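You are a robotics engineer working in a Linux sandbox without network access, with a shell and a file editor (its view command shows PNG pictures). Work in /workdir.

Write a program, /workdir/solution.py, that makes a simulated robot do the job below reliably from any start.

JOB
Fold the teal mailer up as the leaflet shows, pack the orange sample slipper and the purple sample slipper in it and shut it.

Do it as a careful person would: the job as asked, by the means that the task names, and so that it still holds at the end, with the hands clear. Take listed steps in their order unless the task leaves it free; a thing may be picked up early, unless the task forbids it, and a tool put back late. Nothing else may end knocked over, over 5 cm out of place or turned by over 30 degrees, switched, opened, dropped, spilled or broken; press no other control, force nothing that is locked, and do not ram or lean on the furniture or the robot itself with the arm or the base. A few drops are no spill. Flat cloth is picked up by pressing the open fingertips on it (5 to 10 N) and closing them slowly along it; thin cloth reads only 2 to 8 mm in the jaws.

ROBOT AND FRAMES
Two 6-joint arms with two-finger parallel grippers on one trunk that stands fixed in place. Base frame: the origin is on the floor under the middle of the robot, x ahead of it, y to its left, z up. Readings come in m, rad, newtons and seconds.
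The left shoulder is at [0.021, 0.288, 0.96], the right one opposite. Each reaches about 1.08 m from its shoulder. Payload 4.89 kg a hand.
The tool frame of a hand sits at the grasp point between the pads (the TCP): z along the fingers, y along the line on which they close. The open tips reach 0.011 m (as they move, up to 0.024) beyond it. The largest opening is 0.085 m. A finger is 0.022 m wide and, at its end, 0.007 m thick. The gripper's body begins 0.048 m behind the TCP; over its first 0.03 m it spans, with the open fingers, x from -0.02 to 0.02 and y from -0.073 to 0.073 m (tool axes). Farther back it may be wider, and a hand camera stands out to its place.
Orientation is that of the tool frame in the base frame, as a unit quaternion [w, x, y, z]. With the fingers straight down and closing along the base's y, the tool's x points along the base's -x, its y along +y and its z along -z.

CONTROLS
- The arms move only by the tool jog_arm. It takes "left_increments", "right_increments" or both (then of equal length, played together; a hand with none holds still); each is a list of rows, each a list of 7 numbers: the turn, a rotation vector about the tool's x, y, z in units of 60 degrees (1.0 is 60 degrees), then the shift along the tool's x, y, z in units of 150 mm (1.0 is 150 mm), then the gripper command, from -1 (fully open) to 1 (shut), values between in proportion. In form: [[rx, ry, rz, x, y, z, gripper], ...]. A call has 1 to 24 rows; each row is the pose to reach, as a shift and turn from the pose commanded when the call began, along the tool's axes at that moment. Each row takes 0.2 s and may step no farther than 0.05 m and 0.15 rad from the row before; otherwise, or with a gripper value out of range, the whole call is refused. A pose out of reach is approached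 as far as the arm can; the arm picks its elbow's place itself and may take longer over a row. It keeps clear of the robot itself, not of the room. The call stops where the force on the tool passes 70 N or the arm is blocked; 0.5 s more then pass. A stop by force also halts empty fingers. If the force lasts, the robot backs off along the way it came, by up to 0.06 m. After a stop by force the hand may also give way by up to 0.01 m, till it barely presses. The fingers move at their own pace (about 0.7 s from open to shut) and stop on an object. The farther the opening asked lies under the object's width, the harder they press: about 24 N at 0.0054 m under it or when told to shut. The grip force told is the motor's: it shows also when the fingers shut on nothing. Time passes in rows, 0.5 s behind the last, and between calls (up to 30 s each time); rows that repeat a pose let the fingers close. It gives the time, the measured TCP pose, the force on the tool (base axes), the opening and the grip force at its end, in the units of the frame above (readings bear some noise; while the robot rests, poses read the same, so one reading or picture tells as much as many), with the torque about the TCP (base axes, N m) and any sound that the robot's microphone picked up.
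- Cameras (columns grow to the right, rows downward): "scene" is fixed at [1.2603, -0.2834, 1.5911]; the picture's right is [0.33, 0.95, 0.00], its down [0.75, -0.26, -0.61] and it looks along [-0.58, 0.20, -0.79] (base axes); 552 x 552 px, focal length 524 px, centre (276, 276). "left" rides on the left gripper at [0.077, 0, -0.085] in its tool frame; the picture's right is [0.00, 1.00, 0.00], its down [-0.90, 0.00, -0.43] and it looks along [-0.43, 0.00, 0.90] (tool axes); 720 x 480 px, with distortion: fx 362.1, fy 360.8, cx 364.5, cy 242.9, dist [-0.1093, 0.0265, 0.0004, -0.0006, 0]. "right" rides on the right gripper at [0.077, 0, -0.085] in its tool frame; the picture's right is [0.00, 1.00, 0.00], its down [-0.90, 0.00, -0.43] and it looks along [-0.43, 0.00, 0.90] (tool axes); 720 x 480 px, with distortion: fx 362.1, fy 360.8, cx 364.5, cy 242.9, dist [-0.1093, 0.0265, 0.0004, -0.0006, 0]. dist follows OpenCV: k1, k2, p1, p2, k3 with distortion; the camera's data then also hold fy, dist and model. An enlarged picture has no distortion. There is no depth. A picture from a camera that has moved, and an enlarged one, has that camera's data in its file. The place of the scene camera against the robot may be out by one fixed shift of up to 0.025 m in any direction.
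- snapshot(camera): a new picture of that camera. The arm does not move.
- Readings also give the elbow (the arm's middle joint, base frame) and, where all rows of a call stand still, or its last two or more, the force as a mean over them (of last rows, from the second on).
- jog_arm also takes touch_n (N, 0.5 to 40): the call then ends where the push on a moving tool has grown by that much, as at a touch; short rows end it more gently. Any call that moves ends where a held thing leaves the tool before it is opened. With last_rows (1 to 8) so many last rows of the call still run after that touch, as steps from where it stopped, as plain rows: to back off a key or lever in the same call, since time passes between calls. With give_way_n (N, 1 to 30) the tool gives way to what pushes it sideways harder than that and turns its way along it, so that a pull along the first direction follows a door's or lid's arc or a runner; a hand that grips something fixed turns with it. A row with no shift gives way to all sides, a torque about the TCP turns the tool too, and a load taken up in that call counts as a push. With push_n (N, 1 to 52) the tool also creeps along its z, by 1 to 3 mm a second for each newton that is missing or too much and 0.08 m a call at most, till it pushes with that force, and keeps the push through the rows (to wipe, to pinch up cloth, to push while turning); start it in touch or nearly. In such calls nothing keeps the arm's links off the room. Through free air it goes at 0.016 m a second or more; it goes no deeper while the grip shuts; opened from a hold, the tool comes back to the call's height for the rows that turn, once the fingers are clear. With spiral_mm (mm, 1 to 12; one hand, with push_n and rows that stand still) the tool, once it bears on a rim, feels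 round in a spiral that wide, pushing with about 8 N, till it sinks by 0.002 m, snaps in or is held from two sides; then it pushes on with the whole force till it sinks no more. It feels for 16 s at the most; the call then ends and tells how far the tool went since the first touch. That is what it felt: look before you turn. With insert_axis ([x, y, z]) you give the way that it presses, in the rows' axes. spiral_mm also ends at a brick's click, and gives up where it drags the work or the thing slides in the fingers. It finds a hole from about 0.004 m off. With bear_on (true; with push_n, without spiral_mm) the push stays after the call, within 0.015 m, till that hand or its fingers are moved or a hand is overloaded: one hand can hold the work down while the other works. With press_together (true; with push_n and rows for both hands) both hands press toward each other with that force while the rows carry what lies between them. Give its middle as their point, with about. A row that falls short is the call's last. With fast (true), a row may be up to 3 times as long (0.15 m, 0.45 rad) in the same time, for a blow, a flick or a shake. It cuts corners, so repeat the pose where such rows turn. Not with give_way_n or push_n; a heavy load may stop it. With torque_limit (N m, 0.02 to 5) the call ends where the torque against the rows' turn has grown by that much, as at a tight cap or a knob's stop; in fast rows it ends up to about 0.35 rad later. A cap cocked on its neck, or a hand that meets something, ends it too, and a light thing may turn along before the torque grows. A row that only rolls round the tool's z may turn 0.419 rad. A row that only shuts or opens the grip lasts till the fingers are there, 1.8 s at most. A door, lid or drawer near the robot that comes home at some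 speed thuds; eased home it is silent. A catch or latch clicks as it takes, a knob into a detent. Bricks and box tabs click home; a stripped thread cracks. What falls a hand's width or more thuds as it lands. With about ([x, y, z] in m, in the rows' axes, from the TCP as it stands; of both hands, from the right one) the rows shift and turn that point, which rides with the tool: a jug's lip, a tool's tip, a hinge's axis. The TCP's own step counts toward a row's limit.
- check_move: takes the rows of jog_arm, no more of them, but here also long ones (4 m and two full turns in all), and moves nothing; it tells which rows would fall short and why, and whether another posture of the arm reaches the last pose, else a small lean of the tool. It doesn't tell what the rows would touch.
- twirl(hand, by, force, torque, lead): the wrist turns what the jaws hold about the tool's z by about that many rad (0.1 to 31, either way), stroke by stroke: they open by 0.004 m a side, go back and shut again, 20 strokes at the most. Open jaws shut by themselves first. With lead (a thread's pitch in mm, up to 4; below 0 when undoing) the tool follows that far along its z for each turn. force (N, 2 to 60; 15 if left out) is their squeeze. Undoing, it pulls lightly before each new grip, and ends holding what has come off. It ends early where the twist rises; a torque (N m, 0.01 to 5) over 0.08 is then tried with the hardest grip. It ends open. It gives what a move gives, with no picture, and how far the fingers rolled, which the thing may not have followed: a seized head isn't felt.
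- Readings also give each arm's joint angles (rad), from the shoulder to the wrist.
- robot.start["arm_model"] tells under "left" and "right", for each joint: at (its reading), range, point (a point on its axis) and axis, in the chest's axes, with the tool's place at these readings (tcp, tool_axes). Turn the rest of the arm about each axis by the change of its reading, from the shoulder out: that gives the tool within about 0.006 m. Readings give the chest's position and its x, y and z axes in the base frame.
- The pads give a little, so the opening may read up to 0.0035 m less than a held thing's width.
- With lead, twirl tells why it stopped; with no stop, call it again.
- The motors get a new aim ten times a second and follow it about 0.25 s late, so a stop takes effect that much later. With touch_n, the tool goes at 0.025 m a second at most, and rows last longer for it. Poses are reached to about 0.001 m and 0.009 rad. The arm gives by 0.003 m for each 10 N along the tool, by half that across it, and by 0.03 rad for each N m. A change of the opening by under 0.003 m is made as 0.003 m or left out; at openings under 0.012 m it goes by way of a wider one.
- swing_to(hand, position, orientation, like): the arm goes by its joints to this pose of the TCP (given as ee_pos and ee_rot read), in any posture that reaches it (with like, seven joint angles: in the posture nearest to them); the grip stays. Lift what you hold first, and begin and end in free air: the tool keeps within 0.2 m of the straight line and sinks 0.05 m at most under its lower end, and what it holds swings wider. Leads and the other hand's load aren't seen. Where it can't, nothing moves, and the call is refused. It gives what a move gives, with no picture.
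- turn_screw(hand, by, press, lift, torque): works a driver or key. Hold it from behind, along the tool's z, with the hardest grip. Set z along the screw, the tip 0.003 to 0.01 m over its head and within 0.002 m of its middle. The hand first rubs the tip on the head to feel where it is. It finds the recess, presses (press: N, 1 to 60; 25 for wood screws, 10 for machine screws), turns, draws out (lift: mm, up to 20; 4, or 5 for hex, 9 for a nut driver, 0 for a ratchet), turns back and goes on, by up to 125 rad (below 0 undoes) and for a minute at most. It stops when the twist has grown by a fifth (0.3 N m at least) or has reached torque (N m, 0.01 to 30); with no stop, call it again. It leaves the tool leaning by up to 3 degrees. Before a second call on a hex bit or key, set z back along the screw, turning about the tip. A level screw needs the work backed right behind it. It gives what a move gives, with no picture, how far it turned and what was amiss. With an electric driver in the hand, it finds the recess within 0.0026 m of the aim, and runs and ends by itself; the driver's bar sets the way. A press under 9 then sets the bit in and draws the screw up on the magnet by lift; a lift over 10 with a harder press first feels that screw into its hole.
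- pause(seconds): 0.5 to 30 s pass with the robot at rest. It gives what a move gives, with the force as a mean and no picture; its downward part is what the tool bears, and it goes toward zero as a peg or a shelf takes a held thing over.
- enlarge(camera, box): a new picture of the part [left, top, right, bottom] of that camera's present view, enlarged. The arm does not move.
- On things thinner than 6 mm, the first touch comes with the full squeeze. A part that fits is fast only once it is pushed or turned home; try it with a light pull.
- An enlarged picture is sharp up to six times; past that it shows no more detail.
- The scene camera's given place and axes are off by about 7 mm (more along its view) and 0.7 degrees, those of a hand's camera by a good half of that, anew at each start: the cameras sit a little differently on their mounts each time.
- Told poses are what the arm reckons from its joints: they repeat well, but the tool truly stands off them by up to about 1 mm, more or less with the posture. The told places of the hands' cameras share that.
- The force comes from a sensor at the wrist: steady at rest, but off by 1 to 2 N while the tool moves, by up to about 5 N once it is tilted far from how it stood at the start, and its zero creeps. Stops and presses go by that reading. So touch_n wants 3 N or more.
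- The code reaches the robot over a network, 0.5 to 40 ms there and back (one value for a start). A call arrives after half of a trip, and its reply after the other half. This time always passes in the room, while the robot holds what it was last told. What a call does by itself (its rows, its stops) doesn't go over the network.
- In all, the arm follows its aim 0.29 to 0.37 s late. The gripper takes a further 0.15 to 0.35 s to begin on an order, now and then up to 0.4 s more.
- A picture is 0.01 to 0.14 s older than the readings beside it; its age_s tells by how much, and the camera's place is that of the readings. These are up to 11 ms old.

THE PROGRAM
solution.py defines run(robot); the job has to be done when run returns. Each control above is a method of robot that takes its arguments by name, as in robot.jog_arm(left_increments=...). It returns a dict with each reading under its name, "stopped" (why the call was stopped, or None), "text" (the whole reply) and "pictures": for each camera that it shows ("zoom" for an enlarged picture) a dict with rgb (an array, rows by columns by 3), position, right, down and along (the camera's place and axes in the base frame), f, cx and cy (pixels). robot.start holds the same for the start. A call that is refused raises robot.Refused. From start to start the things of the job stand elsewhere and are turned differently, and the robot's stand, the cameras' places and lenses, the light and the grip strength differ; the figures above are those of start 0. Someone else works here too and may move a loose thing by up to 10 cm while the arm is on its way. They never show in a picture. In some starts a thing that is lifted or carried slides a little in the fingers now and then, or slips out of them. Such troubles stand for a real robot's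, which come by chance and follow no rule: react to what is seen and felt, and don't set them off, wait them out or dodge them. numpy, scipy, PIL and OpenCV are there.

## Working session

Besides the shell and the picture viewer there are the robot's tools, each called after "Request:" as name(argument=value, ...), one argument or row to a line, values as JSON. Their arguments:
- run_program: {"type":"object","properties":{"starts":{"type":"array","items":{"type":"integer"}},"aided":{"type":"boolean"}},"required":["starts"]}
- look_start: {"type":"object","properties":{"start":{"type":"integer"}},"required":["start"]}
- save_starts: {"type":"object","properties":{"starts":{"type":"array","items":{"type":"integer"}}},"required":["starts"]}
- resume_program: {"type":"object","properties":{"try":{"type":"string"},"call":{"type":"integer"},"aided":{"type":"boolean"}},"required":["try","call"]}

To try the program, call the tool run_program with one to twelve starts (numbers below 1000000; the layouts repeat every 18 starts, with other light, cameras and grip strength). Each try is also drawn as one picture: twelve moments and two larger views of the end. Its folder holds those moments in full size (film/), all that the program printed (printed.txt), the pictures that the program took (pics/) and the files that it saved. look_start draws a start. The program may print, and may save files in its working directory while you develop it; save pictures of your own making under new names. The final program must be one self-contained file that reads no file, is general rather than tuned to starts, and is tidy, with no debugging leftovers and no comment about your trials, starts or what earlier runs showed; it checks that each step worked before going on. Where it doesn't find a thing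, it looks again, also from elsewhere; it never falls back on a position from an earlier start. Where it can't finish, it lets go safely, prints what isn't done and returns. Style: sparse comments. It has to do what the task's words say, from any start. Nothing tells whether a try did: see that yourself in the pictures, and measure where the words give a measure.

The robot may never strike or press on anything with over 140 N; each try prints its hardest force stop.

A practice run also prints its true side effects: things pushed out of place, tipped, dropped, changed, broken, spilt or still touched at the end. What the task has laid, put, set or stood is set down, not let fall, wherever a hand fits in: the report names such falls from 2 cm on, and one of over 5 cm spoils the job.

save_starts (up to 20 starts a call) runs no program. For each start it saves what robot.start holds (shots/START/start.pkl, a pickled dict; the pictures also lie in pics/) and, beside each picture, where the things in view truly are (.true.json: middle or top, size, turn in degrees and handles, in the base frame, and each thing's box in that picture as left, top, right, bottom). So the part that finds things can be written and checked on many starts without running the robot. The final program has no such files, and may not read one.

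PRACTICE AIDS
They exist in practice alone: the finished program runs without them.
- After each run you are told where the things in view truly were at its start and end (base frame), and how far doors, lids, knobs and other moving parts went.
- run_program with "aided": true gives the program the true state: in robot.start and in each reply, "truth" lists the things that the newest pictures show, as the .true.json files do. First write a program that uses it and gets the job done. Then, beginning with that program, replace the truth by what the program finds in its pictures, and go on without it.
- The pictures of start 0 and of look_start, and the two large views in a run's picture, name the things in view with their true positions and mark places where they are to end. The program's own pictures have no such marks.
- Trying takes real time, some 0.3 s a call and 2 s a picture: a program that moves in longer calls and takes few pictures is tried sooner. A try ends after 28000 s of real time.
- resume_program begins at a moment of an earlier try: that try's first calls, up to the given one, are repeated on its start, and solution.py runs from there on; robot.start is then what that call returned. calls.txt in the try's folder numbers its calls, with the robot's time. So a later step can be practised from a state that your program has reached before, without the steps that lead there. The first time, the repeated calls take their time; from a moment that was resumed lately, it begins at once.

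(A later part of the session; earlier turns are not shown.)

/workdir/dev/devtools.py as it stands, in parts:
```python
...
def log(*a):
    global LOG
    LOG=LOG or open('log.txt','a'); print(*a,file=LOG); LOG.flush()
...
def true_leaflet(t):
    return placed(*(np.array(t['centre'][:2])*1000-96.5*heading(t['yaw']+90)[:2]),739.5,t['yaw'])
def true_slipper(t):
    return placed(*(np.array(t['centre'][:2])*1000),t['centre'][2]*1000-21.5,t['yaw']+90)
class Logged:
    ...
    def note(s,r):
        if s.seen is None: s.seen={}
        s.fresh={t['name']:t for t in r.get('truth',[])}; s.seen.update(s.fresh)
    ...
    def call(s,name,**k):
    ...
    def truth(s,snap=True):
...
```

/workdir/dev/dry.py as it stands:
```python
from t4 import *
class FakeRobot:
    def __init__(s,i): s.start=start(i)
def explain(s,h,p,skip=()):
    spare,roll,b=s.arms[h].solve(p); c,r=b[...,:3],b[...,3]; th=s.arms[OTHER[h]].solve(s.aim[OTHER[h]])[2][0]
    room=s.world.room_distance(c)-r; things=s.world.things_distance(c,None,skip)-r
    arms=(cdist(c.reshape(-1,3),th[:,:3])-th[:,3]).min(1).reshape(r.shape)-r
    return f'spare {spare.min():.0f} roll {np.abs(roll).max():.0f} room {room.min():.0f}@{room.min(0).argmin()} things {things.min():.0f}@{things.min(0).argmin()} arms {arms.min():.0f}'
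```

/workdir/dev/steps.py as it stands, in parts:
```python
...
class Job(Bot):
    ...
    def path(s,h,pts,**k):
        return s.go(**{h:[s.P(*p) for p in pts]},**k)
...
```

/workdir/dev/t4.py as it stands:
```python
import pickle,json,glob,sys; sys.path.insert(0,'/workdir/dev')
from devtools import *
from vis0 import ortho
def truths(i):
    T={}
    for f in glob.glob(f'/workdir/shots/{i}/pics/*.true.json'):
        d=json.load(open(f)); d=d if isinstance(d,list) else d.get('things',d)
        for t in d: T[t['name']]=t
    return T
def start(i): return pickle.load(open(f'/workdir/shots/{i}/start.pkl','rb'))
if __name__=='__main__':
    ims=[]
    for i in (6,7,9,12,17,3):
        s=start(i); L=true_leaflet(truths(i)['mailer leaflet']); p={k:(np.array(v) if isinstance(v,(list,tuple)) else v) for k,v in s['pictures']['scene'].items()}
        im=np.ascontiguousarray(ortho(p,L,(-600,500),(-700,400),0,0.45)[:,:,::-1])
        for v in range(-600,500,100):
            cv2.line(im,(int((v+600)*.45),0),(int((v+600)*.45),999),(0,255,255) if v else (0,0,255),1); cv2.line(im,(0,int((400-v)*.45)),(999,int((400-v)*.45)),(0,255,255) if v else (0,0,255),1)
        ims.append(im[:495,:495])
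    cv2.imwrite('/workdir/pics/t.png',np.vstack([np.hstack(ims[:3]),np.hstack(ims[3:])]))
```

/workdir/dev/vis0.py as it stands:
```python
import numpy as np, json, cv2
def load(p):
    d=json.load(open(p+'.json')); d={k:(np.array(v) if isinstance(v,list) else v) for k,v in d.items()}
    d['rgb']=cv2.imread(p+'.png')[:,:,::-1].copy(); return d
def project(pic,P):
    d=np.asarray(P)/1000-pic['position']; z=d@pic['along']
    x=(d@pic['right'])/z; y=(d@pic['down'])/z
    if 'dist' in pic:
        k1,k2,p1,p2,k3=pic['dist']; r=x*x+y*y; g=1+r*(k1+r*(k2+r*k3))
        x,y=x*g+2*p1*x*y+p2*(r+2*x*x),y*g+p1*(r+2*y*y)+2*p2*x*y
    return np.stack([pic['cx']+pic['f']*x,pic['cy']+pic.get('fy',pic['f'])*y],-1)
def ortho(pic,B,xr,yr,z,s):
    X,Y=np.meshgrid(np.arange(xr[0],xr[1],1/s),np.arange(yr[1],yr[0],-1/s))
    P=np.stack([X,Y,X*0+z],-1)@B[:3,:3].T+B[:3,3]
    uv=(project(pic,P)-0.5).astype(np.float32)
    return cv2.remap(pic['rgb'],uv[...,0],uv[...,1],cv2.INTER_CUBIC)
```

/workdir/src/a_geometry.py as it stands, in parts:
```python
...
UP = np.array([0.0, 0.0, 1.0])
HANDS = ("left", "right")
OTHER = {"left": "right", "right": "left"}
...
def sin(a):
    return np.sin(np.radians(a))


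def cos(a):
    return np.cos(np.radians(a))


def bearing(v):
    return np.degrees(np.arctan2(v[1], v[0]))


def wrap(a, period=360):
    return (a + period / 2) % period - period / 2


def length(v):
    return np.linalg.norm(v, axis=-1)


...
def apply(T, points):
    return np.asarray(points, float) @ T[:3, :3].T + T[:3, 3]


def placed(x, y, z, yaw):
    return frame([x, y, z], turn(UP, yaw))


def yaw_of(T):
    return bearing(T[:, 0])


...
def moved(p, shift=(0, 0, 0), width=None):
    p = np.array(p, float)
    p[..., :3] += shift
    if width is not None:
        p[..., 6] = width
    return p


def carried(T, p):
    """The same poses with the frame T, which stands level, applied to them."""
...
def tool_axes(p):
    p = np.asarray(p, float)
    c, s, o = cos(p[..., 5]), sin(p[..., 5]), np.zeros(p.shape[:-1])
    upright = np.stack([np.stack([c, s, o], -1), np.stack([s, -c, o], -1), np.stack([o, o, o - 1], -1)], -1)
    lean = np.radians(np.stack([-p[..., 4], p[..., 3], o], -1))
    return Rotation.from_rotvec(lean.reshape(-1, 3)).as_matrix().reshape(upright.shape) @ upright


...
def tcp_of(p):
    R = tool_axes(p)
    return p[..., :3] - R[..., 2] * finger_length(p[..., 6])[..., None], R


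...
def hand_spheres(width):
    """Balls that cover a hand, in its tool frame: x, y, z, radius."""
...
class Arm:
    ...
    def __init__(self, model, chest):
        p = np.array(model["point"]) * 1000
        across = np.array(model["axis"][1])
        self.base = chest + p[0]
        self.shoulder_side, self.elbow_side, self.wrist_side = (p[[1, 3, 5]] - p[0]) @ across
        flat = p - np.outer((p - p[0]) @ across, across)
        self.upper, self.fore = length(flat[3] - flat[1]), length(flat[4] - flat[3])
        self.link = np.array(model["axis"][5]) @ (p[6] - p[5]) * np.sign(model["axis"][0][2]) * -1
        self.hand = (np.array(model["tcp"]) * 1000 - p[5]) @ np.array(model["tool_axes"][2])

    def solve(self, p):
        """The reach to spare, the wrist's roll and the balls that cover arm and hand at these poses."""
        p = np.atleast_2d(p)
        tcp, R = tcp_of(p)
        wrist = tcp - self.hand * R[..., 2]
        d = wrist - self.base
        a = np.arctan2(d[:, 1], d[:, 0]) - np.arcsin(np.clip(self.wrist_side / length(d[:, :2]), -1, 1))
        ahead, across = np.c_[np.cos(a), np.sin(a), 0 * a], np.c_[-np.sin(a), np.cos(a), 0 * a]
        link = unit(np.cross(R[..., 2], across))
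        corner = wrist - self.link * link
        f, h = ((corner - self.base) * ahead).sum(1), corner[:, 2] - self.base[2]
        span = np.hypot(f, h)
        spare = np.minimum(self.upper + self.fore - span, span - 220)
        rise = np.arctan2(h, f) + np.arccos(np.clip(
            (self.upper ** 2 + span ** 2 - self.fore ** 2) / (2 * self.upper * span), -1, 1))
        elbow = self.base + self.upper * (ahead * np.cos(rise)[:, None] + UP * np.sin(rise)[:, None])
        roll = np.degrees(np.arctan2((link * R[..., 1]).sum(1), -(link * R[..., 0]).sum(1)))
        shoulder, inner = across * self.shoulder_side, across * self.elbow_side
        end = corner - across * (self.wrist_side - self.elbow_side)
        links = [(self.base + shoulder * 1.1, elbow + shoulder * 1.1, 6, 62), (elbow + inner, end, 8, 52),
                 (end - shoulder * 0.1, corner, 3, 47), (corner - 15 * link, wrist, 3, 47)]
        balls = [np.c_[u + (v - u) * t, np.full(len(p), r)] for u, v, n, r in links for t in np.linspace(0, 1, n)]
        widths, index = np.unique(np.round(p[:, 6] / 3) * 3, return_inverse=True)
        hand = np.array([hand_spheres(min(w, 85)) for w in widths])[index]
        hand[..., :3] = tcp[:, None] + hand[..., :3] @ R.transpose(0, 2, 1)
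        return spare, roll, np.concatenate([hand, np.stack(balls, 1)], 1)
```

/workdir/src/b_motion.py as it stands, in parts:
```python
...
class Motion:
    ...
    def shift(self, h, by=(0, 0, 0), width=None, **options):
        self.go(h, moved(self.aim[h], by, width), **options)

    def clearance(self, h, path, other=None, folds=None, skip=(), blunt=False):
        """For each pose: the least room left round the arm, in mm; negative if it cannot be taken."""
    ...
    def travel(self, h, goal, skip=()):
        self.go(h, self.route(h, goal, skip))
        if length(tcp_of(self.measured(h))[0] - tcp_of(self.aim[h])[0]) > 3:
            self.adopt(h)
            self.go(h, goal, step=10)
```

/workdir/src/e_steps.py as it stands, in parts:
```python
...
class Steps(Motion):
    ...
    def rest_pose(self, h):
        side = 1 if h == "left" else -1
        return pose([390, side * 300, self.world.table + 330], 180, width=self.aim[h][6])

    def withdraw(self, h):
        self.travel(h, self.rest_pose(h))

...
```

```bash
cd /workdir && cat dev/steps.py
```

```text
from lib0 import *
ARM={'left':np.array([60,420.]),'right':np.array([60,-420.])}
OTHER={'left':'right','right':'left'}
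D0=axes([0,0,-1],[1,0,0])
def sd(a): return np.sin(np.radians(a))
def cd(a): return np.cos(np.radians(a))
def az(a): return np.array([cd(a),sd(a),0.])
UP=np.array([0,0,1.])
def hand(cam,lean=0,to=0):
    """camera side at azimuth cam, body leaning toward azimuth to"""
    return Rot.from_rotvec(np.radians(lean)*az(to+90)).as_matrix()@rz(cam)@D0
def tilt(cam,lx,ly):
    return hand(cam,np.hypot(lx,ly),np.degrees(np.arctan2(ly,lx)))
def split(R):
    up=-R[:,2]; ax=np.cross(UP,up); n=np.linalg.norm(ax)
    v=ax/n*np.arctan2(n,up[2]) if n>1e-9 else np.zeros(3)
    x=Rot.from_rotvec(-v).as_matrix()@R[:,0]
    return v,np.degrees(np.arctan2(x[1],x[0]))
class Job(Bot):
    def locate(s):
        A=[];C=[]
        for n,p in (('',(0,0)),(' front wall',(0,-67.6)),(' back wall',(0,67.6)),(' left outer wall',(-100.5,0)),(' right outer wall',(100.5,0))):
            t=s.fresh.get('teal mailer'+n)
            if t: A.append(p); C.append(np.array(t['pivot' if n else 'centre'][:2])*1000)
        A=np.array(A,float);C=np.array(C); a=A-A.mean(0); c=C-C.mean(0)
        y=s.fresh['teal mailer']['yaw']
        if len(A)>2:
            y2=np.degrees(np.arctan2((a[:,0]*c[:,1]-a[:,1]*c[:,0]).sum(),(a*c).sum())); y=np.clip(y2,y-0.5,y+0.5)
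        R=rz(y); s.B=pose(np.r_[C.mean(0)-R[:2,:2]@A.mean(0),740],R); log('located',s.B[:2,3],round(y,1))
    def now(s,h):
        T=np.linalg.inv(s.B)@s.cmd[h]
        return T[:3,3]+T[:3,2]*tip_len(s.w[h]),T[:3,:3]
    def way(s,h,tip,R,w,z=130,via=()):
        """up, over while turning, and down"""
        p0,R0=s.now(h); tip=np.asarray(tip,float); w0=s.w[h]
        a=np.r_[p0[:2],max(p0[2],z)]; c=np.r_[tip[:2],max(tip[2],z)]
        Rb=s.B[:3,:3]; (v0,c0),(v1,c1)=split(Rb@R0),split(Rb@R)
        def rel(p,c):
            d=ARM[h]-(s.B@np.r_[p,1])[:2]
            ref=np.degrees(np.arctan2(d[1],d[0]))%360+(12 if h=='left' else -12)
            return ref+(c-ref+180)%360-180
        c0,c1=rel(p0,c0),rel(tip,c1)
        out=[s.P(a,R0,w0)]
        pts=np.array([a,*via,c]); n=max(4,int(abs(c1-c0)/20)+1,3*len(pts)-3)
        for f in np.arange(1,n+1)/n:
            p=[np.interp(f,np.linspace(0,1,len(pts)),pts[:,i]) for i in range(3)]
            out.append(s.P(p,Rb.T@Rot.from_rotvec(v0*(1-f)+v1*f).as_matrix()@rz(c0*(1-f)+c1*f)@D0,w0*(1-f)+w*f))
        return out+[s.P(tip,R,w)]
    def move(s,h,tip,R,w=0,z=130,via=(),tag='move'):
        return s.go(**{h:s.way(h,tip,R,w,z,via)},tag=tag)
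    def path(s,h,pts,**k):
        return s.go(**{h:[s.P(*p) for p in pts]},**k)
    def shift(s,h,d,w=None,**k):
        p,R=s.now(h); return s.path(h,[(p+d,R,s.w[h] if w is None else w)],**k)
    def hold(s,h,xy,R,force,z=130,top=3,w=0,via=()):
        z0=top-0.5+11*abs(R[2,0])+(4.4+w/2)*abs(R[2,1])
        s.move(h,[*xy,z0+8],R,w,z,via)
        zero=s.force(h)
        s.path(h,[([*xy,z0-0.6*force/2.4],R,w)],step=6,tag='hold')
        f=s.force(h)-zero; g=force/max(f[2],5)
        s.shift(h,np.r_[f[:2]*min(g,2)/3,(f[2]-force)/2.0],step=6,tag='hold')
        for i in range(3):
            f=s.force(h)-zero
            if np.hypot(*f[:2])<2 and abs(f[2]-force)<0.12*force+1: break
            s.shift(h,np.r_[f[:2]/3,(f[2]-force)/2.2],step=6,tag='hold')
    def unhold(s,h,up=25):
        R=s.now(h)[1]; p=s.tip(h); s.path(h,[(p+UP*3,R,s.w[h]),(p+UP*up,R,s.w[h])],step=12,tag='unhold')
    def away(s,h,tip,R=None,z=130):
        s.move(h,tip,s.now(h)[1] if R is None else R,0,z)
    def drag(s,h,goal,yaw):
        R=hand(180 if h=='left' else 270)
        s.hold(h,(0,40),R,38,w=85)
        a=np.degrees(np.arctan2(s.B[1,0],s.B[0,0])); p,R=s.now(h); B0=s.B; way=[]
        for f in np.linspace(0,1,9)[1:]:
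            s.B=pose(B0[:3,3]*(1-f)+np.r_[goal,740]*f,rz(a*(1-f)+yaw*f)); way.append(s.P(p,R,85))
        s.go(**{h:way},step=15,turn=0.06,tag='drag'); s.unhold(h,60)
    def edge_lift(s,h,hinge,out,L,bite,top,sag=0,brace=0):
        o=az(out); R=hand(out); H=np.r_[hinge,0.]
        s.move(h,H+o*(L+17)+UP*8,R)
        g=OTHER[h]; p,Rg=s.now(g)
        s.go(**{h:[s.P(H+o*(L+d)-UP*0.8,R,0) for d in (17,11,11-bite)],g:[s.P(p+o*d,Rg,0) for d in (0,0,brace)]},step=4,hold=1,tag='bite')
        pts=[]
        for a in np.arange(3,top+1,3.):
            r=L-bite*(1-0.4*min(1,max(0,a-20)/25))-sag*min(1,a/20)**2
            pts.append((H+o*(11+r*cd(a)+1.5*sd(a))+UP*(r*sd(a)-0.8),R,0))
        s.path(h,pts,step=15,hold=2,tag='lift')
        s.shift(h,o*(L*(1-cd(top))+15),step=20,tag='let go')
    def sweep(s,hinge,out,L,lap,angles,lean,cam=None):
        o=az(out); H=np.r_[hinge,1.5]; pts=[]
        for a,l in zip(angles,np.broadcast_to(lean,len(angles))):
            d=o*cd(a)+UP*sd(a); n=o*sd(a)-UP*cd(a)
            c=H+1.5*n+(L*d-lap*(o*sd(l)+UP*cd(l)) if a<90-l else (L-lap)*d)
            pts.append((c+11*(o*cd(l)-UP*sd(l)),hand(out if cam is None else cam,l,out),0))
        return pts
    def drag2(s,goal,yaw,pts={'left':(0,230),'right':(0,-105)},force=18):
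        Rw=rz(180)@D0
        for h,p in pts.items(): s.hold(h,p,s.B[:3,:3].T@Rw,force)
        a=np.degrees(np.arctan2(s.B[1,0],s.B[0,0])); B0=s.B; way={h:[] for h in pts}; P={h:s.now(h)[0] for h in pts}
        for f in np.linspace(0,1,13)[1:]:
            s.B=pose(B0[:3,3]*(1-f)+np.r_[goal,740]*f,rz(a*(1-f)+yaw*f))
            for h in pts: way[h].append(s.P(P[h],s.B[:3,:3].T@Rw,0))
        s.go(**way,step=12,turn=0.06,tag='drag',hold=2)
        for h in pts: s.unhold(h,60)
    def front(s,top=158):
        s.hold('left',(15,-10),hand(180,30,90),48)
        s.edge_lift('right',(25,-67.6),270,64.7,7.5,54,brace=3)
        s.unhold('left',12); s.hold('left',(0,28),hand(180,30,90),38,z=15)
        pts=s.sweep((35,-67.6),270,64.7,12,np.arange(20,top+1,6.),20)
        s.path('right',[(pts[0][0]+[0,-10,0],pts[0][1],0)]+pts,step=15,hold=2,tag='push')
        s.path('right',pts[:9:-1]+[(pts[9][0]+[0,-15,35],pts[0][1],0)],step=15,hold=2,tag='back')
        s.unhold('left',60)
    def bite(s,h,p,o,R,force):
        """creep against an edge; returns the point commanded"""
        s.path(h,[(p+o*d,R,0) for d in (17,13.5)],step=4,hold=1,tag='near')
        z=s.force(h); d=13.5; f=0
        while f<force and d>2:
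            d-=1.5 if f<force-3 else 1; s.path(h,[(p+o*d,R,0)],tag='bite'); f=(s.force(h)-z)@o
        return p+o*d
    def rub_up(s,h,hinge,out,L,o,force,angles,zero):
        """carry a card's side edge round its hinge by friction, pressing against it along -o"""
        R=hand(np.degrees(np.arctan2(o[1],o[0]))); H=np.r_[hinge,-0.8]; e=lambda a: az(out)*cd(a)+UP*sd(a)
        p=H+e(0)*L; d=(s.bite(h,p,o,R,force-2)-p)@o; a0=0; r=L
        for a in angles:
            f=s.force(h)-zero
            if a0 and f@o<1.5: return a0
            d-=np.clip((force-f@o)/1.8,-1,2); r0=r
            r+=np.clip(f@e(a0)/3,-1,1)*(a0>0)
            n=int(np.ceil(abs(a-a0)/5))
            s.path(h,[(H+e(a0+(a-a0)*k)*(r0+(r-r0)*k)+o*d,R,0) for k in np.arange(1,n+1)/n],step=6 if a<45 else 10,tag=f'rub {a} {d:.1f} {r:.1f}'); a0=a
        return a0
    def back(s):
        h='left'; R=hand(180); L=217
        s.move(h,[-110,67.6+L,10],R); zero=s.force(h)
        s.hold('right',(25,0),hand(0,15,0),50)
        s.rub_up(h,(-83.3,67.6),90,L,az(180),7,[2,5,8,12,16,20,24,28,33,39,46,54,63,73,84,95,80,65,50],zero)
        s.shift(h,[-30,0,0])
    def back2(s):
        s.unhold('right',60); s.hold('right',(160,-15),hand(0,30,0),35)
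        h='left'
        pts=s.sweep((20,67.6),90,254.4,20,np.arange(35,156,5.),20,cam=90)
        s.move(h,pts[0][0]+[0,15,0],pts[0][1],z=230)
        s.path(h,pts[:14],step=25,hold=2,tag='push')
        s.path(h,pts[14:],step=25,hold=2,tag='push')
        s.path(h,pts[:4:-1],step=30,hold=2,tag='back')
    def ear(s,h,sx,sy,W,top=174):
        u=np.array([0,sy*cd(W),sd(W)]); n=np.array([0,-sy*sd(W),cd(W)]); X=np.array([sx,0,0.])
        H=np.array([sx*97.3,sy*67.6,1.5])+u*22; pts=[]
        for e in np.linspace(-45 if sy<0 else -15,top,20):
            f=np.clip((e-60)/100,0,1)
            R=tilt(270,sx*(22-12*f),-15-3*f) if sy>0 else tilt(270,sx*(12-7*f),3*f)
            d=X*cd(e)+n*sd(e); o=X*sd(e)-n*cd(e); r=np.interp(e,[0,60],[54 if sy>0 else 47,45])
            p=H+d*r+o*(1.5+11*abs(o@R[:,0])+5*abs(o@R[:,1])); p[2]=max(p[2],14)
            pts.append((p,R,0))
        p0=pts[0][0]
        if sy>0: s.move(h,p0+X*35,pts[0][1],z=90,via=[[sx*200,0,130]])
        else: s.move(h,*pts[0][:2])
        s.path(h,pts,step=15,hold=2,tag='ear')
        s.path(h,pts[:-8:-1]+[(pts[-8][0]+[0,0,80],pts[-8][1],0)],step=20,tag='off')
    def ears(s,sx,F,B):
        h='right' if sx>0 else 'left'; g=OTHER[h]; a=90+90*sx
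        s.hold(g,(-35*sx,0),hand(a,20,a),20)
        s.ear(h,sx,-1,F); s.ear(h,sx,1,B)
        s.move(h,[sx*200,-30,150],tilt(270,sx*15,0))
        s.unhold(g,130)
    def tap(s,h,sx):
        R=hand(270)
        s.move(h,[sx*50,-120,45],R); s.path(h,[([sx*50,-80,45],R,0),([sx*50,-110,45],R,0)],step=12,tag='tap')
    def tap_back(s,h,sx):
        pts=s.sweep((sx*40,67.6),90,254.4,20,np.arange(52,96,5.),0,cam=270)
        s.move(h,pts[0][0],pts[0][1],z=290)
        s.path(h,pts,step=20,hold=2,tag='tap'); s.path(h,[(pts[-3][0]+UP*20,pts[0][1],0),(pts[-3][0]+UP*60,pts[0][1],0)],tag='off')
        s.move(h,[sx*200,-60,150],hand(270),z=290)
    def side_up(s,sx):
        h='right' if sx>0 else 'left'; g=OTHER[h]; a=90+90*sx; R=hand(270); L=115
        s.move(h,[sx*(100.5+L),-90,10],R); zero=s.force(h)
        s.hold(g,(-35*sx,0),hand(a,20,a),48)
        if s.rub_up(h,(sx*100.5,-62.4),90-90*sx,L,az(270),9,[4,10,16,22,28,35,44,56,70,84,65,50],zero)!=50: raise RuntimeError('slip')
        s.shift(h,[0,-30,0])
    def roll(s,sx):
        h='right' if sx>0 else 'left'; R=hand(270); w=56
        def at(x,z,w): return ([sx*(x+w/2),0,z],R,w)
        pts=[at(100.5+134*cd(a)+12,1.5+134*sd(a)-20,w) for a in np.arange(25,91,5.)]
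        s.move(h,pts[0][0],R,w,z=150)
        s.path(h,pts,step=15,tag='raise')
        pts=[at(96-48*cd(a)+4+6*sd(a),68+48*sd(a)+2,w) for a in np.arange(75,-1,-7.5)]
        s.path(h,pts[:5],step=10,tag='roll'); s.path(h,pts[5:],step=10,tag='roll'); s.zoom([sx*60,0,50],150)
        for a in (-15,-30,-45,-60,-75):
            r=46+a/15; x=96-r*cd(a)+1.5*sd(a)
            s.path(h,[at(x,68+r*sd(a)+1.5*cd(a),104-x)],step=6,hold=1,tag=f'down {a}')
        s.path(h,[([sx*97,0,28],R,12)],step=6,hold=2,tag='pinch')
        s.path(h,[([sx*97,0,28],R,0)],hold=2,tag='pinch'); s.zoom([sx*60,0,50],150)
        s.path(h,[([sx*97,0,28],R,30)],hold=2,tag='open')
        s.shift(h,[0,0,130])
    def carry(s,h,goal,yaw,W):
        """move the blank by its front wall"""
        R=hand(0 if h=='right' else 180); x=35 if h=='right' else -35
        s.move(h,[x,-67.6-22*cd(W),40],R,45)
        s.path(h,[([x,-67.6,40],R,0)],hold=3,tag='pinch')
        a=np.degrees(np.arctan2(s.B[1,0],s.B[0,0])); B0=s.B; way=[]
        for f in np.linspace(0,1,9)[1:]:
            s.B=pose(B0[:3,3]*(1-f)+np.r_[goal,740]*f,rz(a*(1-f)+yaw*f)); way.append(s.P([x,-67.6,40],R,0))
        s.go(**{h:way},step=15,turn=0.06,tag='carry',hold=1)
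        s.path(h,[([x,-67.6,40],R,40)],hold=3,tag='open'); s.shift(h,[0,0,90])
    def back3(s,top=165):
        h='left'; A=np.arange(55,top+1,5.)
        pts=s.sweep((0,67.6),90,64.7,14,A,np.interp(A,[65,125],[46,15]),cam=90)
        s.move(h,pts[0][0]+[0,40,0],pts[0][1],z=130)
        s.path(h,pts[:-3],step=15,hold=1,tag='push')
        for p in pts[-3:]: s.path(h,[p],step=4,tag='over')
        s.path(h,pts[::-1][1:]+[(pts[0][0]+[0,40,60],pts[0][1],0)],step=20,tag='back')
    def end_lift(s,h,hinge,out,L,force,angles,zero,cam=None):
        """carry a card's free edge round its hinge by friction, pressing toward the hinge"""
        o=az(out); R=hand(out if cam is None else cam); H=np.r_[hinge,-0.8]; e=lambda a: o*cd(a)+UP*sd(a)
        r=(s.bite(h,H+o*L,o,R,force-1)-H)@o-11; a0=0
        for a in angles:
            f=s.force(h)-zero; r0=r
            if a0 and f@o<0.8: return a0
            r-=np.clip((force-f@e(a0))/2.2,-1,1.5)
            n=int(np.ceil(abs(a-a0)/5)); pts=[]
            for k in np.arange(1,n+1)/n:
                b=a0+(a-a0)*k; pts.append((H+o*(11+1.5*sd(b))+e(b)*(r0+(r-r0)*k),R,0))
            s.path(h,pts,step=6,tag=f'end {a} {r:.1f}'); a0=a
        return a0
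    def side_up2(s,sx):
        h='right' if sx>0 else 'left'; g=OTHER[h]; a=90-90*sx; R=hand(a+180 if sx<0 else a+180); L=134.2
        s.move(h,[sx*(100.5+L+20),0,10],hand(a)); zero=s.force(h)
        s.hold(g,(-35*sx,0),hand(a+180,20,a+180),30)
        top=s.end_lift(h,(sx*100.5,0),a,L,4.5,[3,7,11,15,20,25,31,38,46],zero)
        A=np.arange(50,91,5.)
        pts=[([sx*(100.5+11+(L-2)*cd(b)+1.5*sd(b)),0,(L-2)*sd(b)-np.interp(b,[46,65],[0,18])],hand(a),0) for b in A]
        s.path(h,pts,step=12,hold=2,tag='up')
        s.path(h,pts[::-1]+[(np.array(pts[0][0])+[sx*50,0,0],hand(a),0)],step=20,hold=2,tag='down')
    def roll2(s,sx):
        h='right' if sx>0 else 'left'; R=hand(270); w=56
        def at(x,z,w): return ([sx*(x+w/2),0,z],R,w)
        pts=[at(100.5+134*cd(a)+12,1.5+134*sd(a)-20,w) for a in np.arange(25,91,5.)]
        s.move(h,pts[0][0],R,w,z=150)
        pts+=[at(96-48*cd(a)+4+6*sd(a),68+48*sd(a)+2,w) for a in np.arange(75,-1,-7.5)]
        s.path(h,pts+[at(50,60,53)],step=15,tag='roll')
        for w in (40,28,17): s.path(h,[at(103-w,60,w)],hold=1,tag='narrow')
        for z in (55,50,44,36,28,20): s.path(h,[at(102.5-16,z,16)],step=5,tag='down')
        s.path(h,[([sx*97,0,20],R,0)],hold=4,tag='pinch'); log(s.r[h+'_grasp_force'])
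        for z in (17,14): s.path(h,[([sx*97,0,z],R,0)],tag='press')
        s.path(h,[([sx*97,0,20],R,30)],hold=2,tag='open')
        s.shift(h,[0,0,130])
    def overfold(s,h,sy,top=185):
        A=np.r_[np.arange(55,151,5.),np.arange(155,top+1,5.)]
        pts=s.sweep((0,sy*67.6),180-90*sy,64.7,14,A,np.interp(A,[65,125],[46,15]) if sy>0 else np.interp(A,[65,125],[20,10]),cam=180-90*sy)
        if sy<0: pts=[(p+[30,0,0],R,w) for p,R,w in pts]
        s.move(h,pts[0][0]+[0,sy*40,0],pts[0][1],z=130)
        s.path(h,pts[:20],step=15,hold=1,tag='push')
        for i in range(20,len(pts)):
            s.path(h,[pts[i]],step=4,tag=f'over {A[i]}')
            if s.force(h)[2]>40: break
        s.path(h,pts[:i][::-1]+[(pts[0][0]+[0,sy*40,60],pts[0][1],0)],step=20,tag='back')
    def ear2(s,h,sx,sy,W=90,top=176):
        u=np.array([0,sy*cd(W),sd(W)]); n=np.array([0,-sy*sd(W),cd(W)]); X=np.array([sx,0,0.])
        H=np.array([sx*97.3,sy*67.6,1.5])+u*22; pts=[]
        for e in np.linspace(-65,top,22):
            I=lambda a,b: np.interp(e,a,b)
            R=tilt(270,sx*I([50,150],[40,8]),I([-40,10,60,150],[8,0,-12,-22])) if sy>0 else tilt(270,sx*I([60,160],[12,5]),I([60,160],[0,3]))
            d=X*cd(e)+n*sd(e); o=X*sd(e)-n*cd(e); r=np.interp(e,[0,60],[50 if sy>0 else 47,45])
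            p=H+d*r+o*(1.5+11*abs(o@R[:,0])+5*abs(o@R[:,1])); p[2]=max(p[2],14)
            pts.append((p,R,0))
        p0=pts[0][0]
        if sy>0: s.move(h,p0+[sx*20,15,0],pts[0][1],z=90,via=[[sx*220,0,130],[sx*220,130,100]])
        else: s.move(h,*pts[0][:2])
        s.path(h,pts,step=15,hold=2,tag='ear')
        s.path(h,pts[:-8:-1]+[(pts[-8][0]+[0,0,80],pts[-8][1],0)],step=20,tag='off')
    def ears2(s,sx):
        h='right' if sx>0 else 'left'; g=OTHER[h]; a=90+90*sx
        s.hold(g,(-35*sx,-10),hand(a,20,a),20)
        s.ear2(h,sx,-1); s.ear2(h,sx,1)
        s.move(h,[sx*200,-30,150],tilt(270,sx*15,0))
        s.unhold(g,130)
```

View /workdir/start0/pics/000_scene.png

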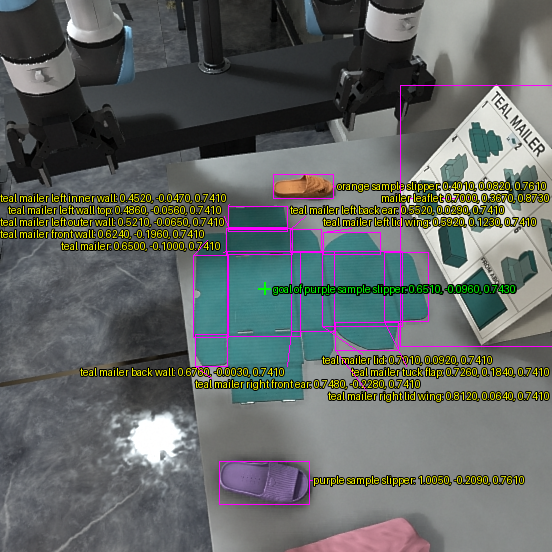

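```bash
cd /workdir && cat dev/lay.py; cat > /tmp/l.py <<'E'
import sys; sys.path.insert(0,'/workdir/dev')
from t4 import *
for i in range(18):
    T=truths(i); o=f'{i:2d} '
    for k in ('teal mailer','orange sample slipper','purple sample slipper','mailer leaflet'):
        t=T.get(k)
        o+=f"{k[:6]} "+(f"{t['centre'][0]*1000:5.0f} {t['centre'][1]*1000:5.0f} {t['yaw']:4.0f} | " if t else '   -- | ')
    o+=str([ (k,[round(x*1000) for x in t['centre'][:2]]) for k,t in T.items() if not k.startswith(('teal','orange','purple','mailer','goal'))])
    print(o)
print(truths(0)['orange sample slipper']); print([v for k,v in truths(0).items() if 'goal' in k]); print(truths(0)['teal mailer'])
E
python3 /tmp/l.py
```

```text
import pickle,json,glob,numpy as np
np.set_printoptions(precision=0,suppress=True,linewidth=200)
for i in range(18):
    T={}
    for f in glob.glob(f'/workdir/shots/{i}/pics/*.true.json'):
        d=json.load(open(f)); d=d if isinstance(d,list) else d.get('things',d)
        for t in d: T[t['name']]=t
    s=pickle.load(open(f'/workdir/shots/{i}/start.pkl','rb'))
    o=f'{i:2d} '
    for n in ('teal mailer','orange sample slipper','purple sample slipper','mailer leaflet'):
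        t=T.get(n)
        o+=f"{n[:4]} {np.array(t['centre'])*1000} {t['yaw']:4.0f} | " if t else f'{n[:4]} none | '
    print(o,'cam',np.array(s['pictures']['scene']['position'])*1000, np.array(s['left_ee_pos'])*1000,np.array(s['right_ee_pos'])*1000)
print(list(T)); print(s['arm_model']); print(s.keys())
 0 teal m   650  -100  -15 | orange   401    82  -14 | purple  1005  -209  -27 | mailer   700   367   -6 | []
 1 teal m   662  -501  -53 | orange   421  -221   97 | purple   932  -678  154 | mailer   909  -122  -47 | []
 2 teal m   733    81   28 | orange   350    30   21 | purple  1052   111   29 | mailer   745   487   -5 | []
 3 teal m   785     5   67 | orange   351   -39  -25 | purple  1021    41 -147 | mailer   714   454    2 | []
 4 teal m   698    18   -5 | orange   366   -21  -50 | purple   955   184   -9 | mailer   656   509   12 | []
 5 teal m   745    20  -24 | orange   413     4  -38 | purple  1035    71 -174 | mailer   748   515    0 | []
 6 teal m   746  -161  -43 | orange   459   104  -86 | purple  1091  -156   99 | mailer   975   240  -38 | []
 7 teal m   805     7   46 | orange   405    52 -176 | purple  1013   -65  -48 | mailer   680   409   -8 | []
 8 teal m   709  -325  -44 | orange   427   -60  153 | purple   908  -556  -43 | mailer   959    76  -47 | []
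 9 teal m   831   201   61 | orange   461   150  -39 | purple  1103   227   -4 | mailer   779   593    0 | []
10 teal m   674  -111  -89 | orange   340    62    6 | purple   900  -351 -177 | mailer   949   212  -33 | []
11 teal m   716   -53    5 | orange   396   114  -58 | purple   952   162  -20 | mailer   709   436    4 | []
12 teal m   749    92   41 | orange   415   -26  172 | purple   982     7  149 | mailer   707   479   -6 | []
13 teal m   779    25   13 | orange   400    -7 -103 | purple  1065   185   26 | mailer   713   483   -1 | []
14 teal m   732   121   14 | orange   388   255   83 | purple  1028   281   -6 | mailer   715   627    3 | []
15 teal m   729   195   35 | orange   405   159  123 | purple  1037   318  -74 | mailer   652   613    4 | []
16 teal m   693   -48   56 | orange   363    27 -125 | purple   947   -30  -10 | mailer   765   386   -3 | []
17 teal m   802    -6   41 | orange   399   -10 -145 | purple  1039   -30   -7 | mailer   719   472    1 | []
{'name': 'orange sample slipper', 'centre': [0.401, 0.082, 0.761], 'size': [0.055, 0.139, 0.041], 'yaw': -14.0, 'tilt': 0, 'foot_top_z': [0.74, 0.781], 'box': [347, -16, 388, -11]}
[]
{'name': 'teal mailer', 'centre': [0.65, -0.1, 0.741], 'size': [0.201, 0.135, 0.003], 'yaw': -15.0, 'tilt': 0, 'foot_top_z': [0.74, 0.743], 'box': [128, 95, 253, 280]}
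```

```bash
cd /workdir && python3 - <<'E'
import cv2,numpy as np
ims=[cv2.resize(cv2.imread(f'shots/{i}/pics/000_scene.png'),(330,330),interpolation=cv2.INTER_AREA) for i in range(18)]
for i,im in enumerate(ims): cv2.putText(im,str(i),(5,20),0,0.7,(0,255,255),2)
cv2.imwrite('pics/t.png',np.vstack([np.hstack(ims[k:k+6]) for k in (0,6,12)]))
E
```

```text
(no output)
```

View /workdir/pics/t.png

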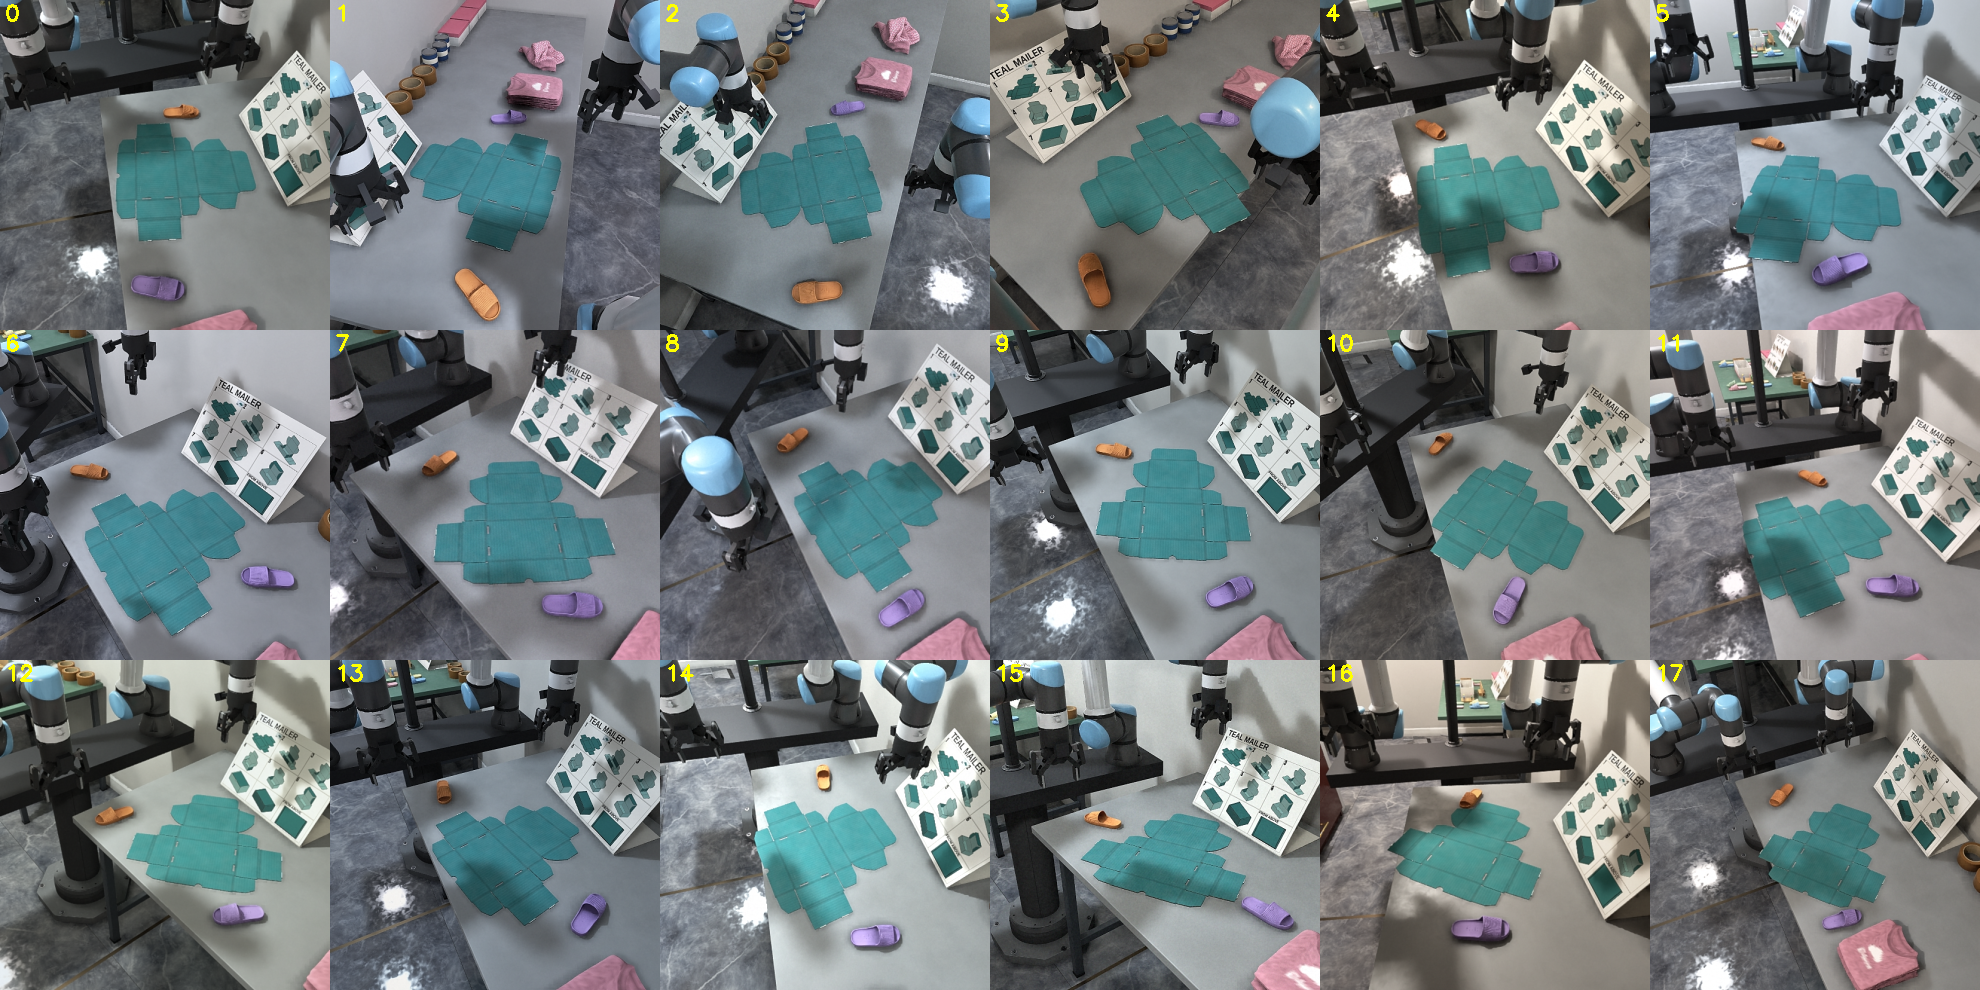

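```bash
cd /workdir && cat > /tmp/g.py <<'E'
import sys; sys.path.insert(0,'/workdir/dev')
from dry import *
from e_steps import *
def grips():
    G=[];N=[]
    for cam in (90,270):
        for lean in range(-70,71,10):
            for l2 in (-10,0,10):
                G.append(np.r_[29.5,0,20+11*abs(sin(lean)),l2,lean,cam,70]); N.append('strap')
    for x in (-50,-25,29,52):
      for cam in (0,180):
        for lean in range(-70,71,10):
            G.append(np.r_[x,0,3+11*abs(sin(lean)),lean,0,cam,80]); N.append(f'sole{x}')
    return np.array(G),N
G,N=grips()
for i in range(18):
    b=Steps(FakeRobot(i)); T=truths(i); W=b.world; W.box=placed(400,0,739.5,0); W.leaflet=true_leaflet(T['mailer leaflet']); W.corner=placed(0,2000,0,0)
    for h in HANDS: b.aim[h]=b.rest_pose(h)
    S=true_slipper(T['purple sample slipper']); o=f'{i:2d} '
    for h in HANDS:
        P=carried(S,G); c=b.clearance(h,P,skip=('box',),blunt=True); sp=b.arms[h].solve(P)[0]
        d=S[:2,3]-b.arms[h].base[:2]
        o+=f"{h[0]} d{length(d):.0f} rel{wrap(yaw_of(S)-bearing(d)):4.0f} "
        for kind in ('strap','sole'):
            k=np.array([n.startswith(kind) for n in N])&(c>5)&(sp>10)
            if k.any():
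                j=np.flatnonzero(k)[np.argmin(length(G[k,3:5]))]; o+=f"{N[j]} {G[j,3]:.0f},{G[j,4]:.0f} max{sp[k].max():.0f}; "
            else: o+='--; '
        o+='| '
    print(o)
E
python3 /tmp/g.py
```

```text
 0 l d1135 rel  97 --; --; | r d968 rel  50 strap -10,20 max69; sole-50 -10,0 max86; | 
 1 l d1402 rel -64 --; --; | r d909 rel-100 strap 0,0 max181; sole-25 0,0 max30; | 
 2 l d1039 rel 136 strap 10,30 max32; --; | r d1125 rel  91 --; --; | 
 3 l d1033 rel -35 --; sole-50 -30,0 max47; | r d1066 rel -83 strap 0,-50 max18; --; | 
 4 l d926 rel  96 strap 0,10 max162; --; | r d1080 rel  47 --; --; | 
 5 l d1036 rel -64 strap -10,-40 max27; --; | r d1092 rel-111 --; --; | 
 6 l d1181 rel-142 --; --; | r d1064 rel 175 --; sole52 30,0 max51; | 
 7 l d1069 rel  69 --; --; | r d1017 rel  22 --; sole-50 -20,0 max98; | 
 8 l d1293 rel  96 --; --; | r d859 rel  56 strap 0,0 max189; sole-50 0,0 max177; | 
 9 l d1061 rel  96 strap 10,40 max26; --; | r d1228 rel  54 --; --; | 
10 l d1140 rel -44 --; --; | r d843 rel -92 strap 0,0 max243; sole-50 0,0 max84; | 
11 l d929 rel  86 strap 0,10 max138; --; | r d1065 rel  37 --; sole-50 -40,0 max22; | 
12 l d1010 rel -97 strap 0,-30 max79; --; | r d1016 rel-146 strap 10,-20 max39; sole52 20,0 max79; | 
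13 l d1032 rel 129 strap 10,30 max48; --; | r d1173 rel  85 --; --; | 
14 l d978 rel  92 strap 0,20 max107; --; | r d1195 rel  48 --; --; | 
15 l d982 rel  22 --; sole-50 -10,0 max125; | r d1224 rel -21 --; --; | 
16 l d994 rel 107 strap 0,20 max98; --; | r d969 rel  56 strap -10,20 max80; sole-50 -20,0 max67; | 
17 l d1077 rel 108 strap 10,50 max14; --; | r d1054 rel  61 --; --; | 
```

```bash
cd /workdir && python3 - <<'E'
import re
p='src/a_geometry.py'; s=open(p).read()
s=s.replace('''        self.hand = (np.array(model["tcp"]) * 1000 - p[5]) @ np.array(model["tool_axes"][2])
''','''        self.hand = (np.array(model["tcp"]) * 1000 - p[5]) @ np.array(model["tool_axes"][2])
        self.load = np.zeros((0, 4))
''')
s=s.replace("hand = np.array([hand_spheres(min(w, 85)) for w in widths])[index]","hand = np.array([np.vstack([hand_spheres(min(w, 85)), self.load]) for w in widths])[index]")
open(p,'w').write(s)
E
cat > solution.py <<'E'
import sys; sys.path.insert(0,'/workdir/dev')
from devtools import *
from e_steps import *
DONE={'front':90,'back':90}
for s in ('left','right'): DONE.update({f'{s} {k}':90 for k in ('front ear','back ear','wall','strip','inner')})
def slipper_grips():
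    strap=[np.r_[29.5,0,20+11*abs(sin(lean)),pitch,lean,camera,68] for camera in (90,270) for lean in range(-60,61,10) for pitch in (-10,0,10)]
    return np.array(strap)
class J(Logged,Steps):
    def said(s,*a): log(*a)
    def show(s,name):
        s.truth(); t=s.seen[name+' sample slipper']; S=np.linalg.inv(s.world.box)@s.world.slippers[name]; log(name,S[:3,3],round(yaw_of(S)),t['tilt'],t['size'],t['foot_top_z'])
    def move_slipper(s,name,goals):
        S=s.world.slippers[name]; G=slipper_grips(); best=(-99,)
        for h in HANDS:
            rest=s.rest_pose(OTHER[h])
            room=np.minimum(s.clearance(h,carried(S,G),rest,skip=(name,),blunt=True),12)-length(G[:,3:5])/10-abs(G[:,3])/3
            for T in goals:
                r=np.minimum(room,s.clearance(h,carried(T,moved(G,width=58)),rest,skip=(name,),blunt=True)-length(G[:,3:5])/10)
                best=max(best,(r.max(),h,G[r.argmax()],T),key=lambda b:b[0])
        room,h,grip,T=best; log('grip',room,h,grip,yaw_of(T))
        s.withdraw(OTHER[h])
        p=carried(S,grip); back=-tool_axes(p)[:,2]
        s.travel(h,moved(p,back*35)); s.go(h,p,step=15,rest=1); s.shift(h,width=40,rest=4); log(s.reading[h+'_grasp_force']); s.show(name)
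        s.shift(h,UP*30,step=15); s.show(name)
        del s.world.slippers[name]
        balls=apply(S,[(x,y,15) for x in (-55,-28,0,28,55) for y in (-13,13)]); tcp,R=tcp_of(p)
        s.arms[h].load=np.c_[(balls-tcp)@R,np.full(len(balls),15)]
        q=carried(T,moved(grip,width=40))
        s.travel(h,moved(q,UP*85)); s.call('snapshot',camera=h)
        s.go(h,moved(q,UP*10),step=20); s.go(h,moved(q,UP*3),step=5); s.go(h,q,step=5,rest=1)
        s.arms[h].load=np.zeros((0,4)); s.show(name)
        s.shift(h,width=58,rest=3,loose=True); s.shift(h,-tool_axes(q)[:,2]*90); s.call('snapshot',camera=h); s.show(name)
def run(robot):
    b=J(robot); b.note(robot.start); b.truth()
    b.world.leaflet=true_leaflet({'centre':[.656,.509],'yaw':12}); b.world.folds.update(DONE)
    b.world.corner=placed(290,-140,740,3)
    for h in HANDS: b.withdraw(h)
    b.truth(); log(b.world.slippers.keys())
    b.world.slippers.setdefault('orange',true_slipper({'centre':[.366,-.021,.761],'yaw':-50})); b.world.slippers.setdefault('purple',true_slipper({'centre':[.955,.184,.761],'yaw':-9}))
    B=b.world.box
    b.move_slipper('orange',[B@placed(-6*cos(a),32,3.5,a) for a in (0,180)])
    b.move_slipper('purple',[B@placed(-6*cos(a),-29,3.5,a) for a in (0,180)])
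E
```

```text
(no output)
```

Request:
resume_program(
  try="037_start4",
  call=275,
  aided=true,
)

```text
start 4: the program crashed; ended at 543 s after 10 calls; force stops 0; side effects: none; picture: runs/043_start4/film.png
truly, at the start (base frame, m): teal mailer middle [0.698, 0.018, 0.741], turned -5.0 degrees; orange sample slipper middle [0.366, -0.021, 0.761], turned -50.0 degrees; teal mailer inside top [0.698, 0.022, 0.743], turned -5.0 degrees; purple sample slipper middle [0.955, 0.184, 0.761], turned -9.0 degrees; teal mailer left lid wing middle [0.6, 0.226, 0.741], turned to 0.0 degrees (shut 90.0, open 0.0); teal mailer lid middle [0.713, 0.215, 0.741], turned to -0.0 degrees (shut 90.0, open 0.0); teal mailer left back ear middle [0.578, 0.126, 0.741], turned to 0.0 degrees (shut 90.0, open 0.0); teal mailer tuck flap middle [0.721, 0.31, 0.741], turned to -0.0 degrees (shut 90.0, open 0.0); teal mailer back wall middle [0.706, 0.117, 0.741], turned to -0.0 degrees (shut 90.0, open 0.0); mailer leaflet middle [0.656, 0.509, 0.873], turned 12.0 degrees; teal mailer left front ear middle [0.562, -0.071, 0.741], turned to -0.0 degrees (shut 90.0, open 0.0); teal mailer right lid wing middle [0.827, 0.208, 0.741], turned to 0.0 degrees (shut 90.0, open 0.0); teal mailer left outer wall middle [0.565, 0.028, 0.741], turned to 0.0 degrees (shut 90.0, open 0.0); teal mailer left wall top middle [0.529, 0.031, 0.741], turned to 0.0 degrees (shut 90.0, open 0.0); teal mailer front wall middle [0.69, -0.082, 0.741], turned to 0.0 degrees (shut 90.0, open 0.0); teal mailer left inner wall middle [0.494, 0.034, 0.741], turned to 0.0 degrees (shut 90.0, open 0.0)
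truly, at the end (base frame, m): teal mailer middle [0.543, 0.012, 0.741], turned -83.0 degrees; orange sample slipper middle [0.368, -0.019, 0.761], turned -54.0 degrees; teal mailer inside top [0.547, 0.013, 0.743], turned -83.0 degrees; purple sample slipper middle [0.955, 0.184, 0.761], turned -9.0 degrees; teal mailer front wall middle [0.476, 0.003, 0.774], turned to 90.3 degrees (shut 90.0, open 0.0); teal mailer left wall top middle [0.53, 0.109, 0.806], turned to 92.0 degrees (shut 90.0, open 0.0); teal mailer left inner wall middle [0.53, 0.105, 0.774], turned to 87.3 degrees (shut 90.0, open 0.0); teal mailer left outer wall middle [0.53, 0.112, 0.774], turned to 89.6 degrees (shut 90.0, open 0.0); teal mailer right wall top middle [0.555, -0.085, 0.807], turned to 88.6 degrees (shut 90.0, open 0.0); teal mailer right inner wall middle [0.555, -0.081, 0.775], turned to 90.8 degrees (shut 90.0, open 0.0); teal mailer right outer wall middle [0.556, -0.088, 0.774], turned to 89.6 degrees (shut 90.0, open 0.0); teal mailer back wall middle [0.609, 0.021, 0.774], turned to 90.7 degrees (shut 90.0, open 0.0); teal mailer lid middle [0.608, 0.021, 0.872], turned to 0.4 degrees (shut 90.0, open 0.0); teal mailer left lid wing middle [0.592, 0.134, 0.874], turned to 0.4 degrees (shut 90.0, open 0.0); teal mailer right lid wing middle [0.622, -0.092, 0.874], turned to -0.2 degrees (shut 90.0, open 0.0); teal mailer tuck flap middle [0.605, 0.02, 0.967], turned to 1.3 degrees (shut 90.0, open 0.0)
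truly, parts that move: teal mailer left lid wing turns from 90 (shut) to 0 (open) degrees: 0 at the start, 0 to 0.4 on the way, 0.4 at the end; teal mailer lid turns from 90 (shut) to 0 (open) degrees: -0 at the start, -0 to 0.4 on the way, 0.4 at the end; teal mailer left back ear turns from 90 (shut) to 0 (open) degrees: 0 at the start, 0 to 0 on the way, 0 at the end; teal mailer tuck flap turns from 90 (shut) to 0 (open) degrees: -0 at the start, -0 to 1.3 on the way, 1.3 at the end; teal mailer back wall turns from 90 (shut) to 0 (open) degrees: -0 at the start, -0 to 90.7 on the way, 90.7 at the end; teal mailer left front ear turns from 90 (shut) to 0 (open) degrees: -0 at the start, -0 to -0 on the way, -0 at the end; teal mailer right lid wing turns from 90 (shut) to 0 (open) degrees: 0 at the start, -0.2 to 0 on the way, -0.2 at the end; teal mailer left outer wall turns from 90 (shut) to 0 (open) degrees: 0 at the start, 0 to 89.6 on the way, 89.6 at the end
Traceback (most recent call last):
  File "solution.py", line 42, in run
    b.move_slipper('orange',[B@placed(-6*cos(a),32,3.5,a) for a in (0,180)])
    ~~~~~~~~~~~~~~^^^^^^^^^^^^^^^^^^^^^^^^^^^^^^^^^^^^^^^^^^^^^^^^^^^^^^^^^^
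  File "solution.py", line 25, in move_slipper
    s.shift(h,UP*30,step=15); s.show(name)
    ~~~~~~~^^^^^^^^^^^^^^^^^
  File "/workdir/src/b_motion.py", line 116, in shift
    self.go(h, moved(self.aim[h], by, width), **options)
    ~~~~~~~^^^^^^^^^^^^^^^^^^^^^^^^^^^^^^^^^^^^^^^^^^^^^
  File "/workdir/src/b_motion.py", line 113, in go
    self.play({h: np.vstack(path)}, **options)
    ~~~~~~~~~^^^^^^^^^^^^^^^^^^^^^^^^^^^^^^^^^
  File "/workdir/src/b_motion.py", line 105, in play
    raise Trouble(f"a move was stopped ({reply['stopped'] or 'out of reach'})")
a_geometry.Trouble: a move was stopped (stopped in row 2 (left hand): the held thing left the tool; the commanded pose is now the measured one)
```

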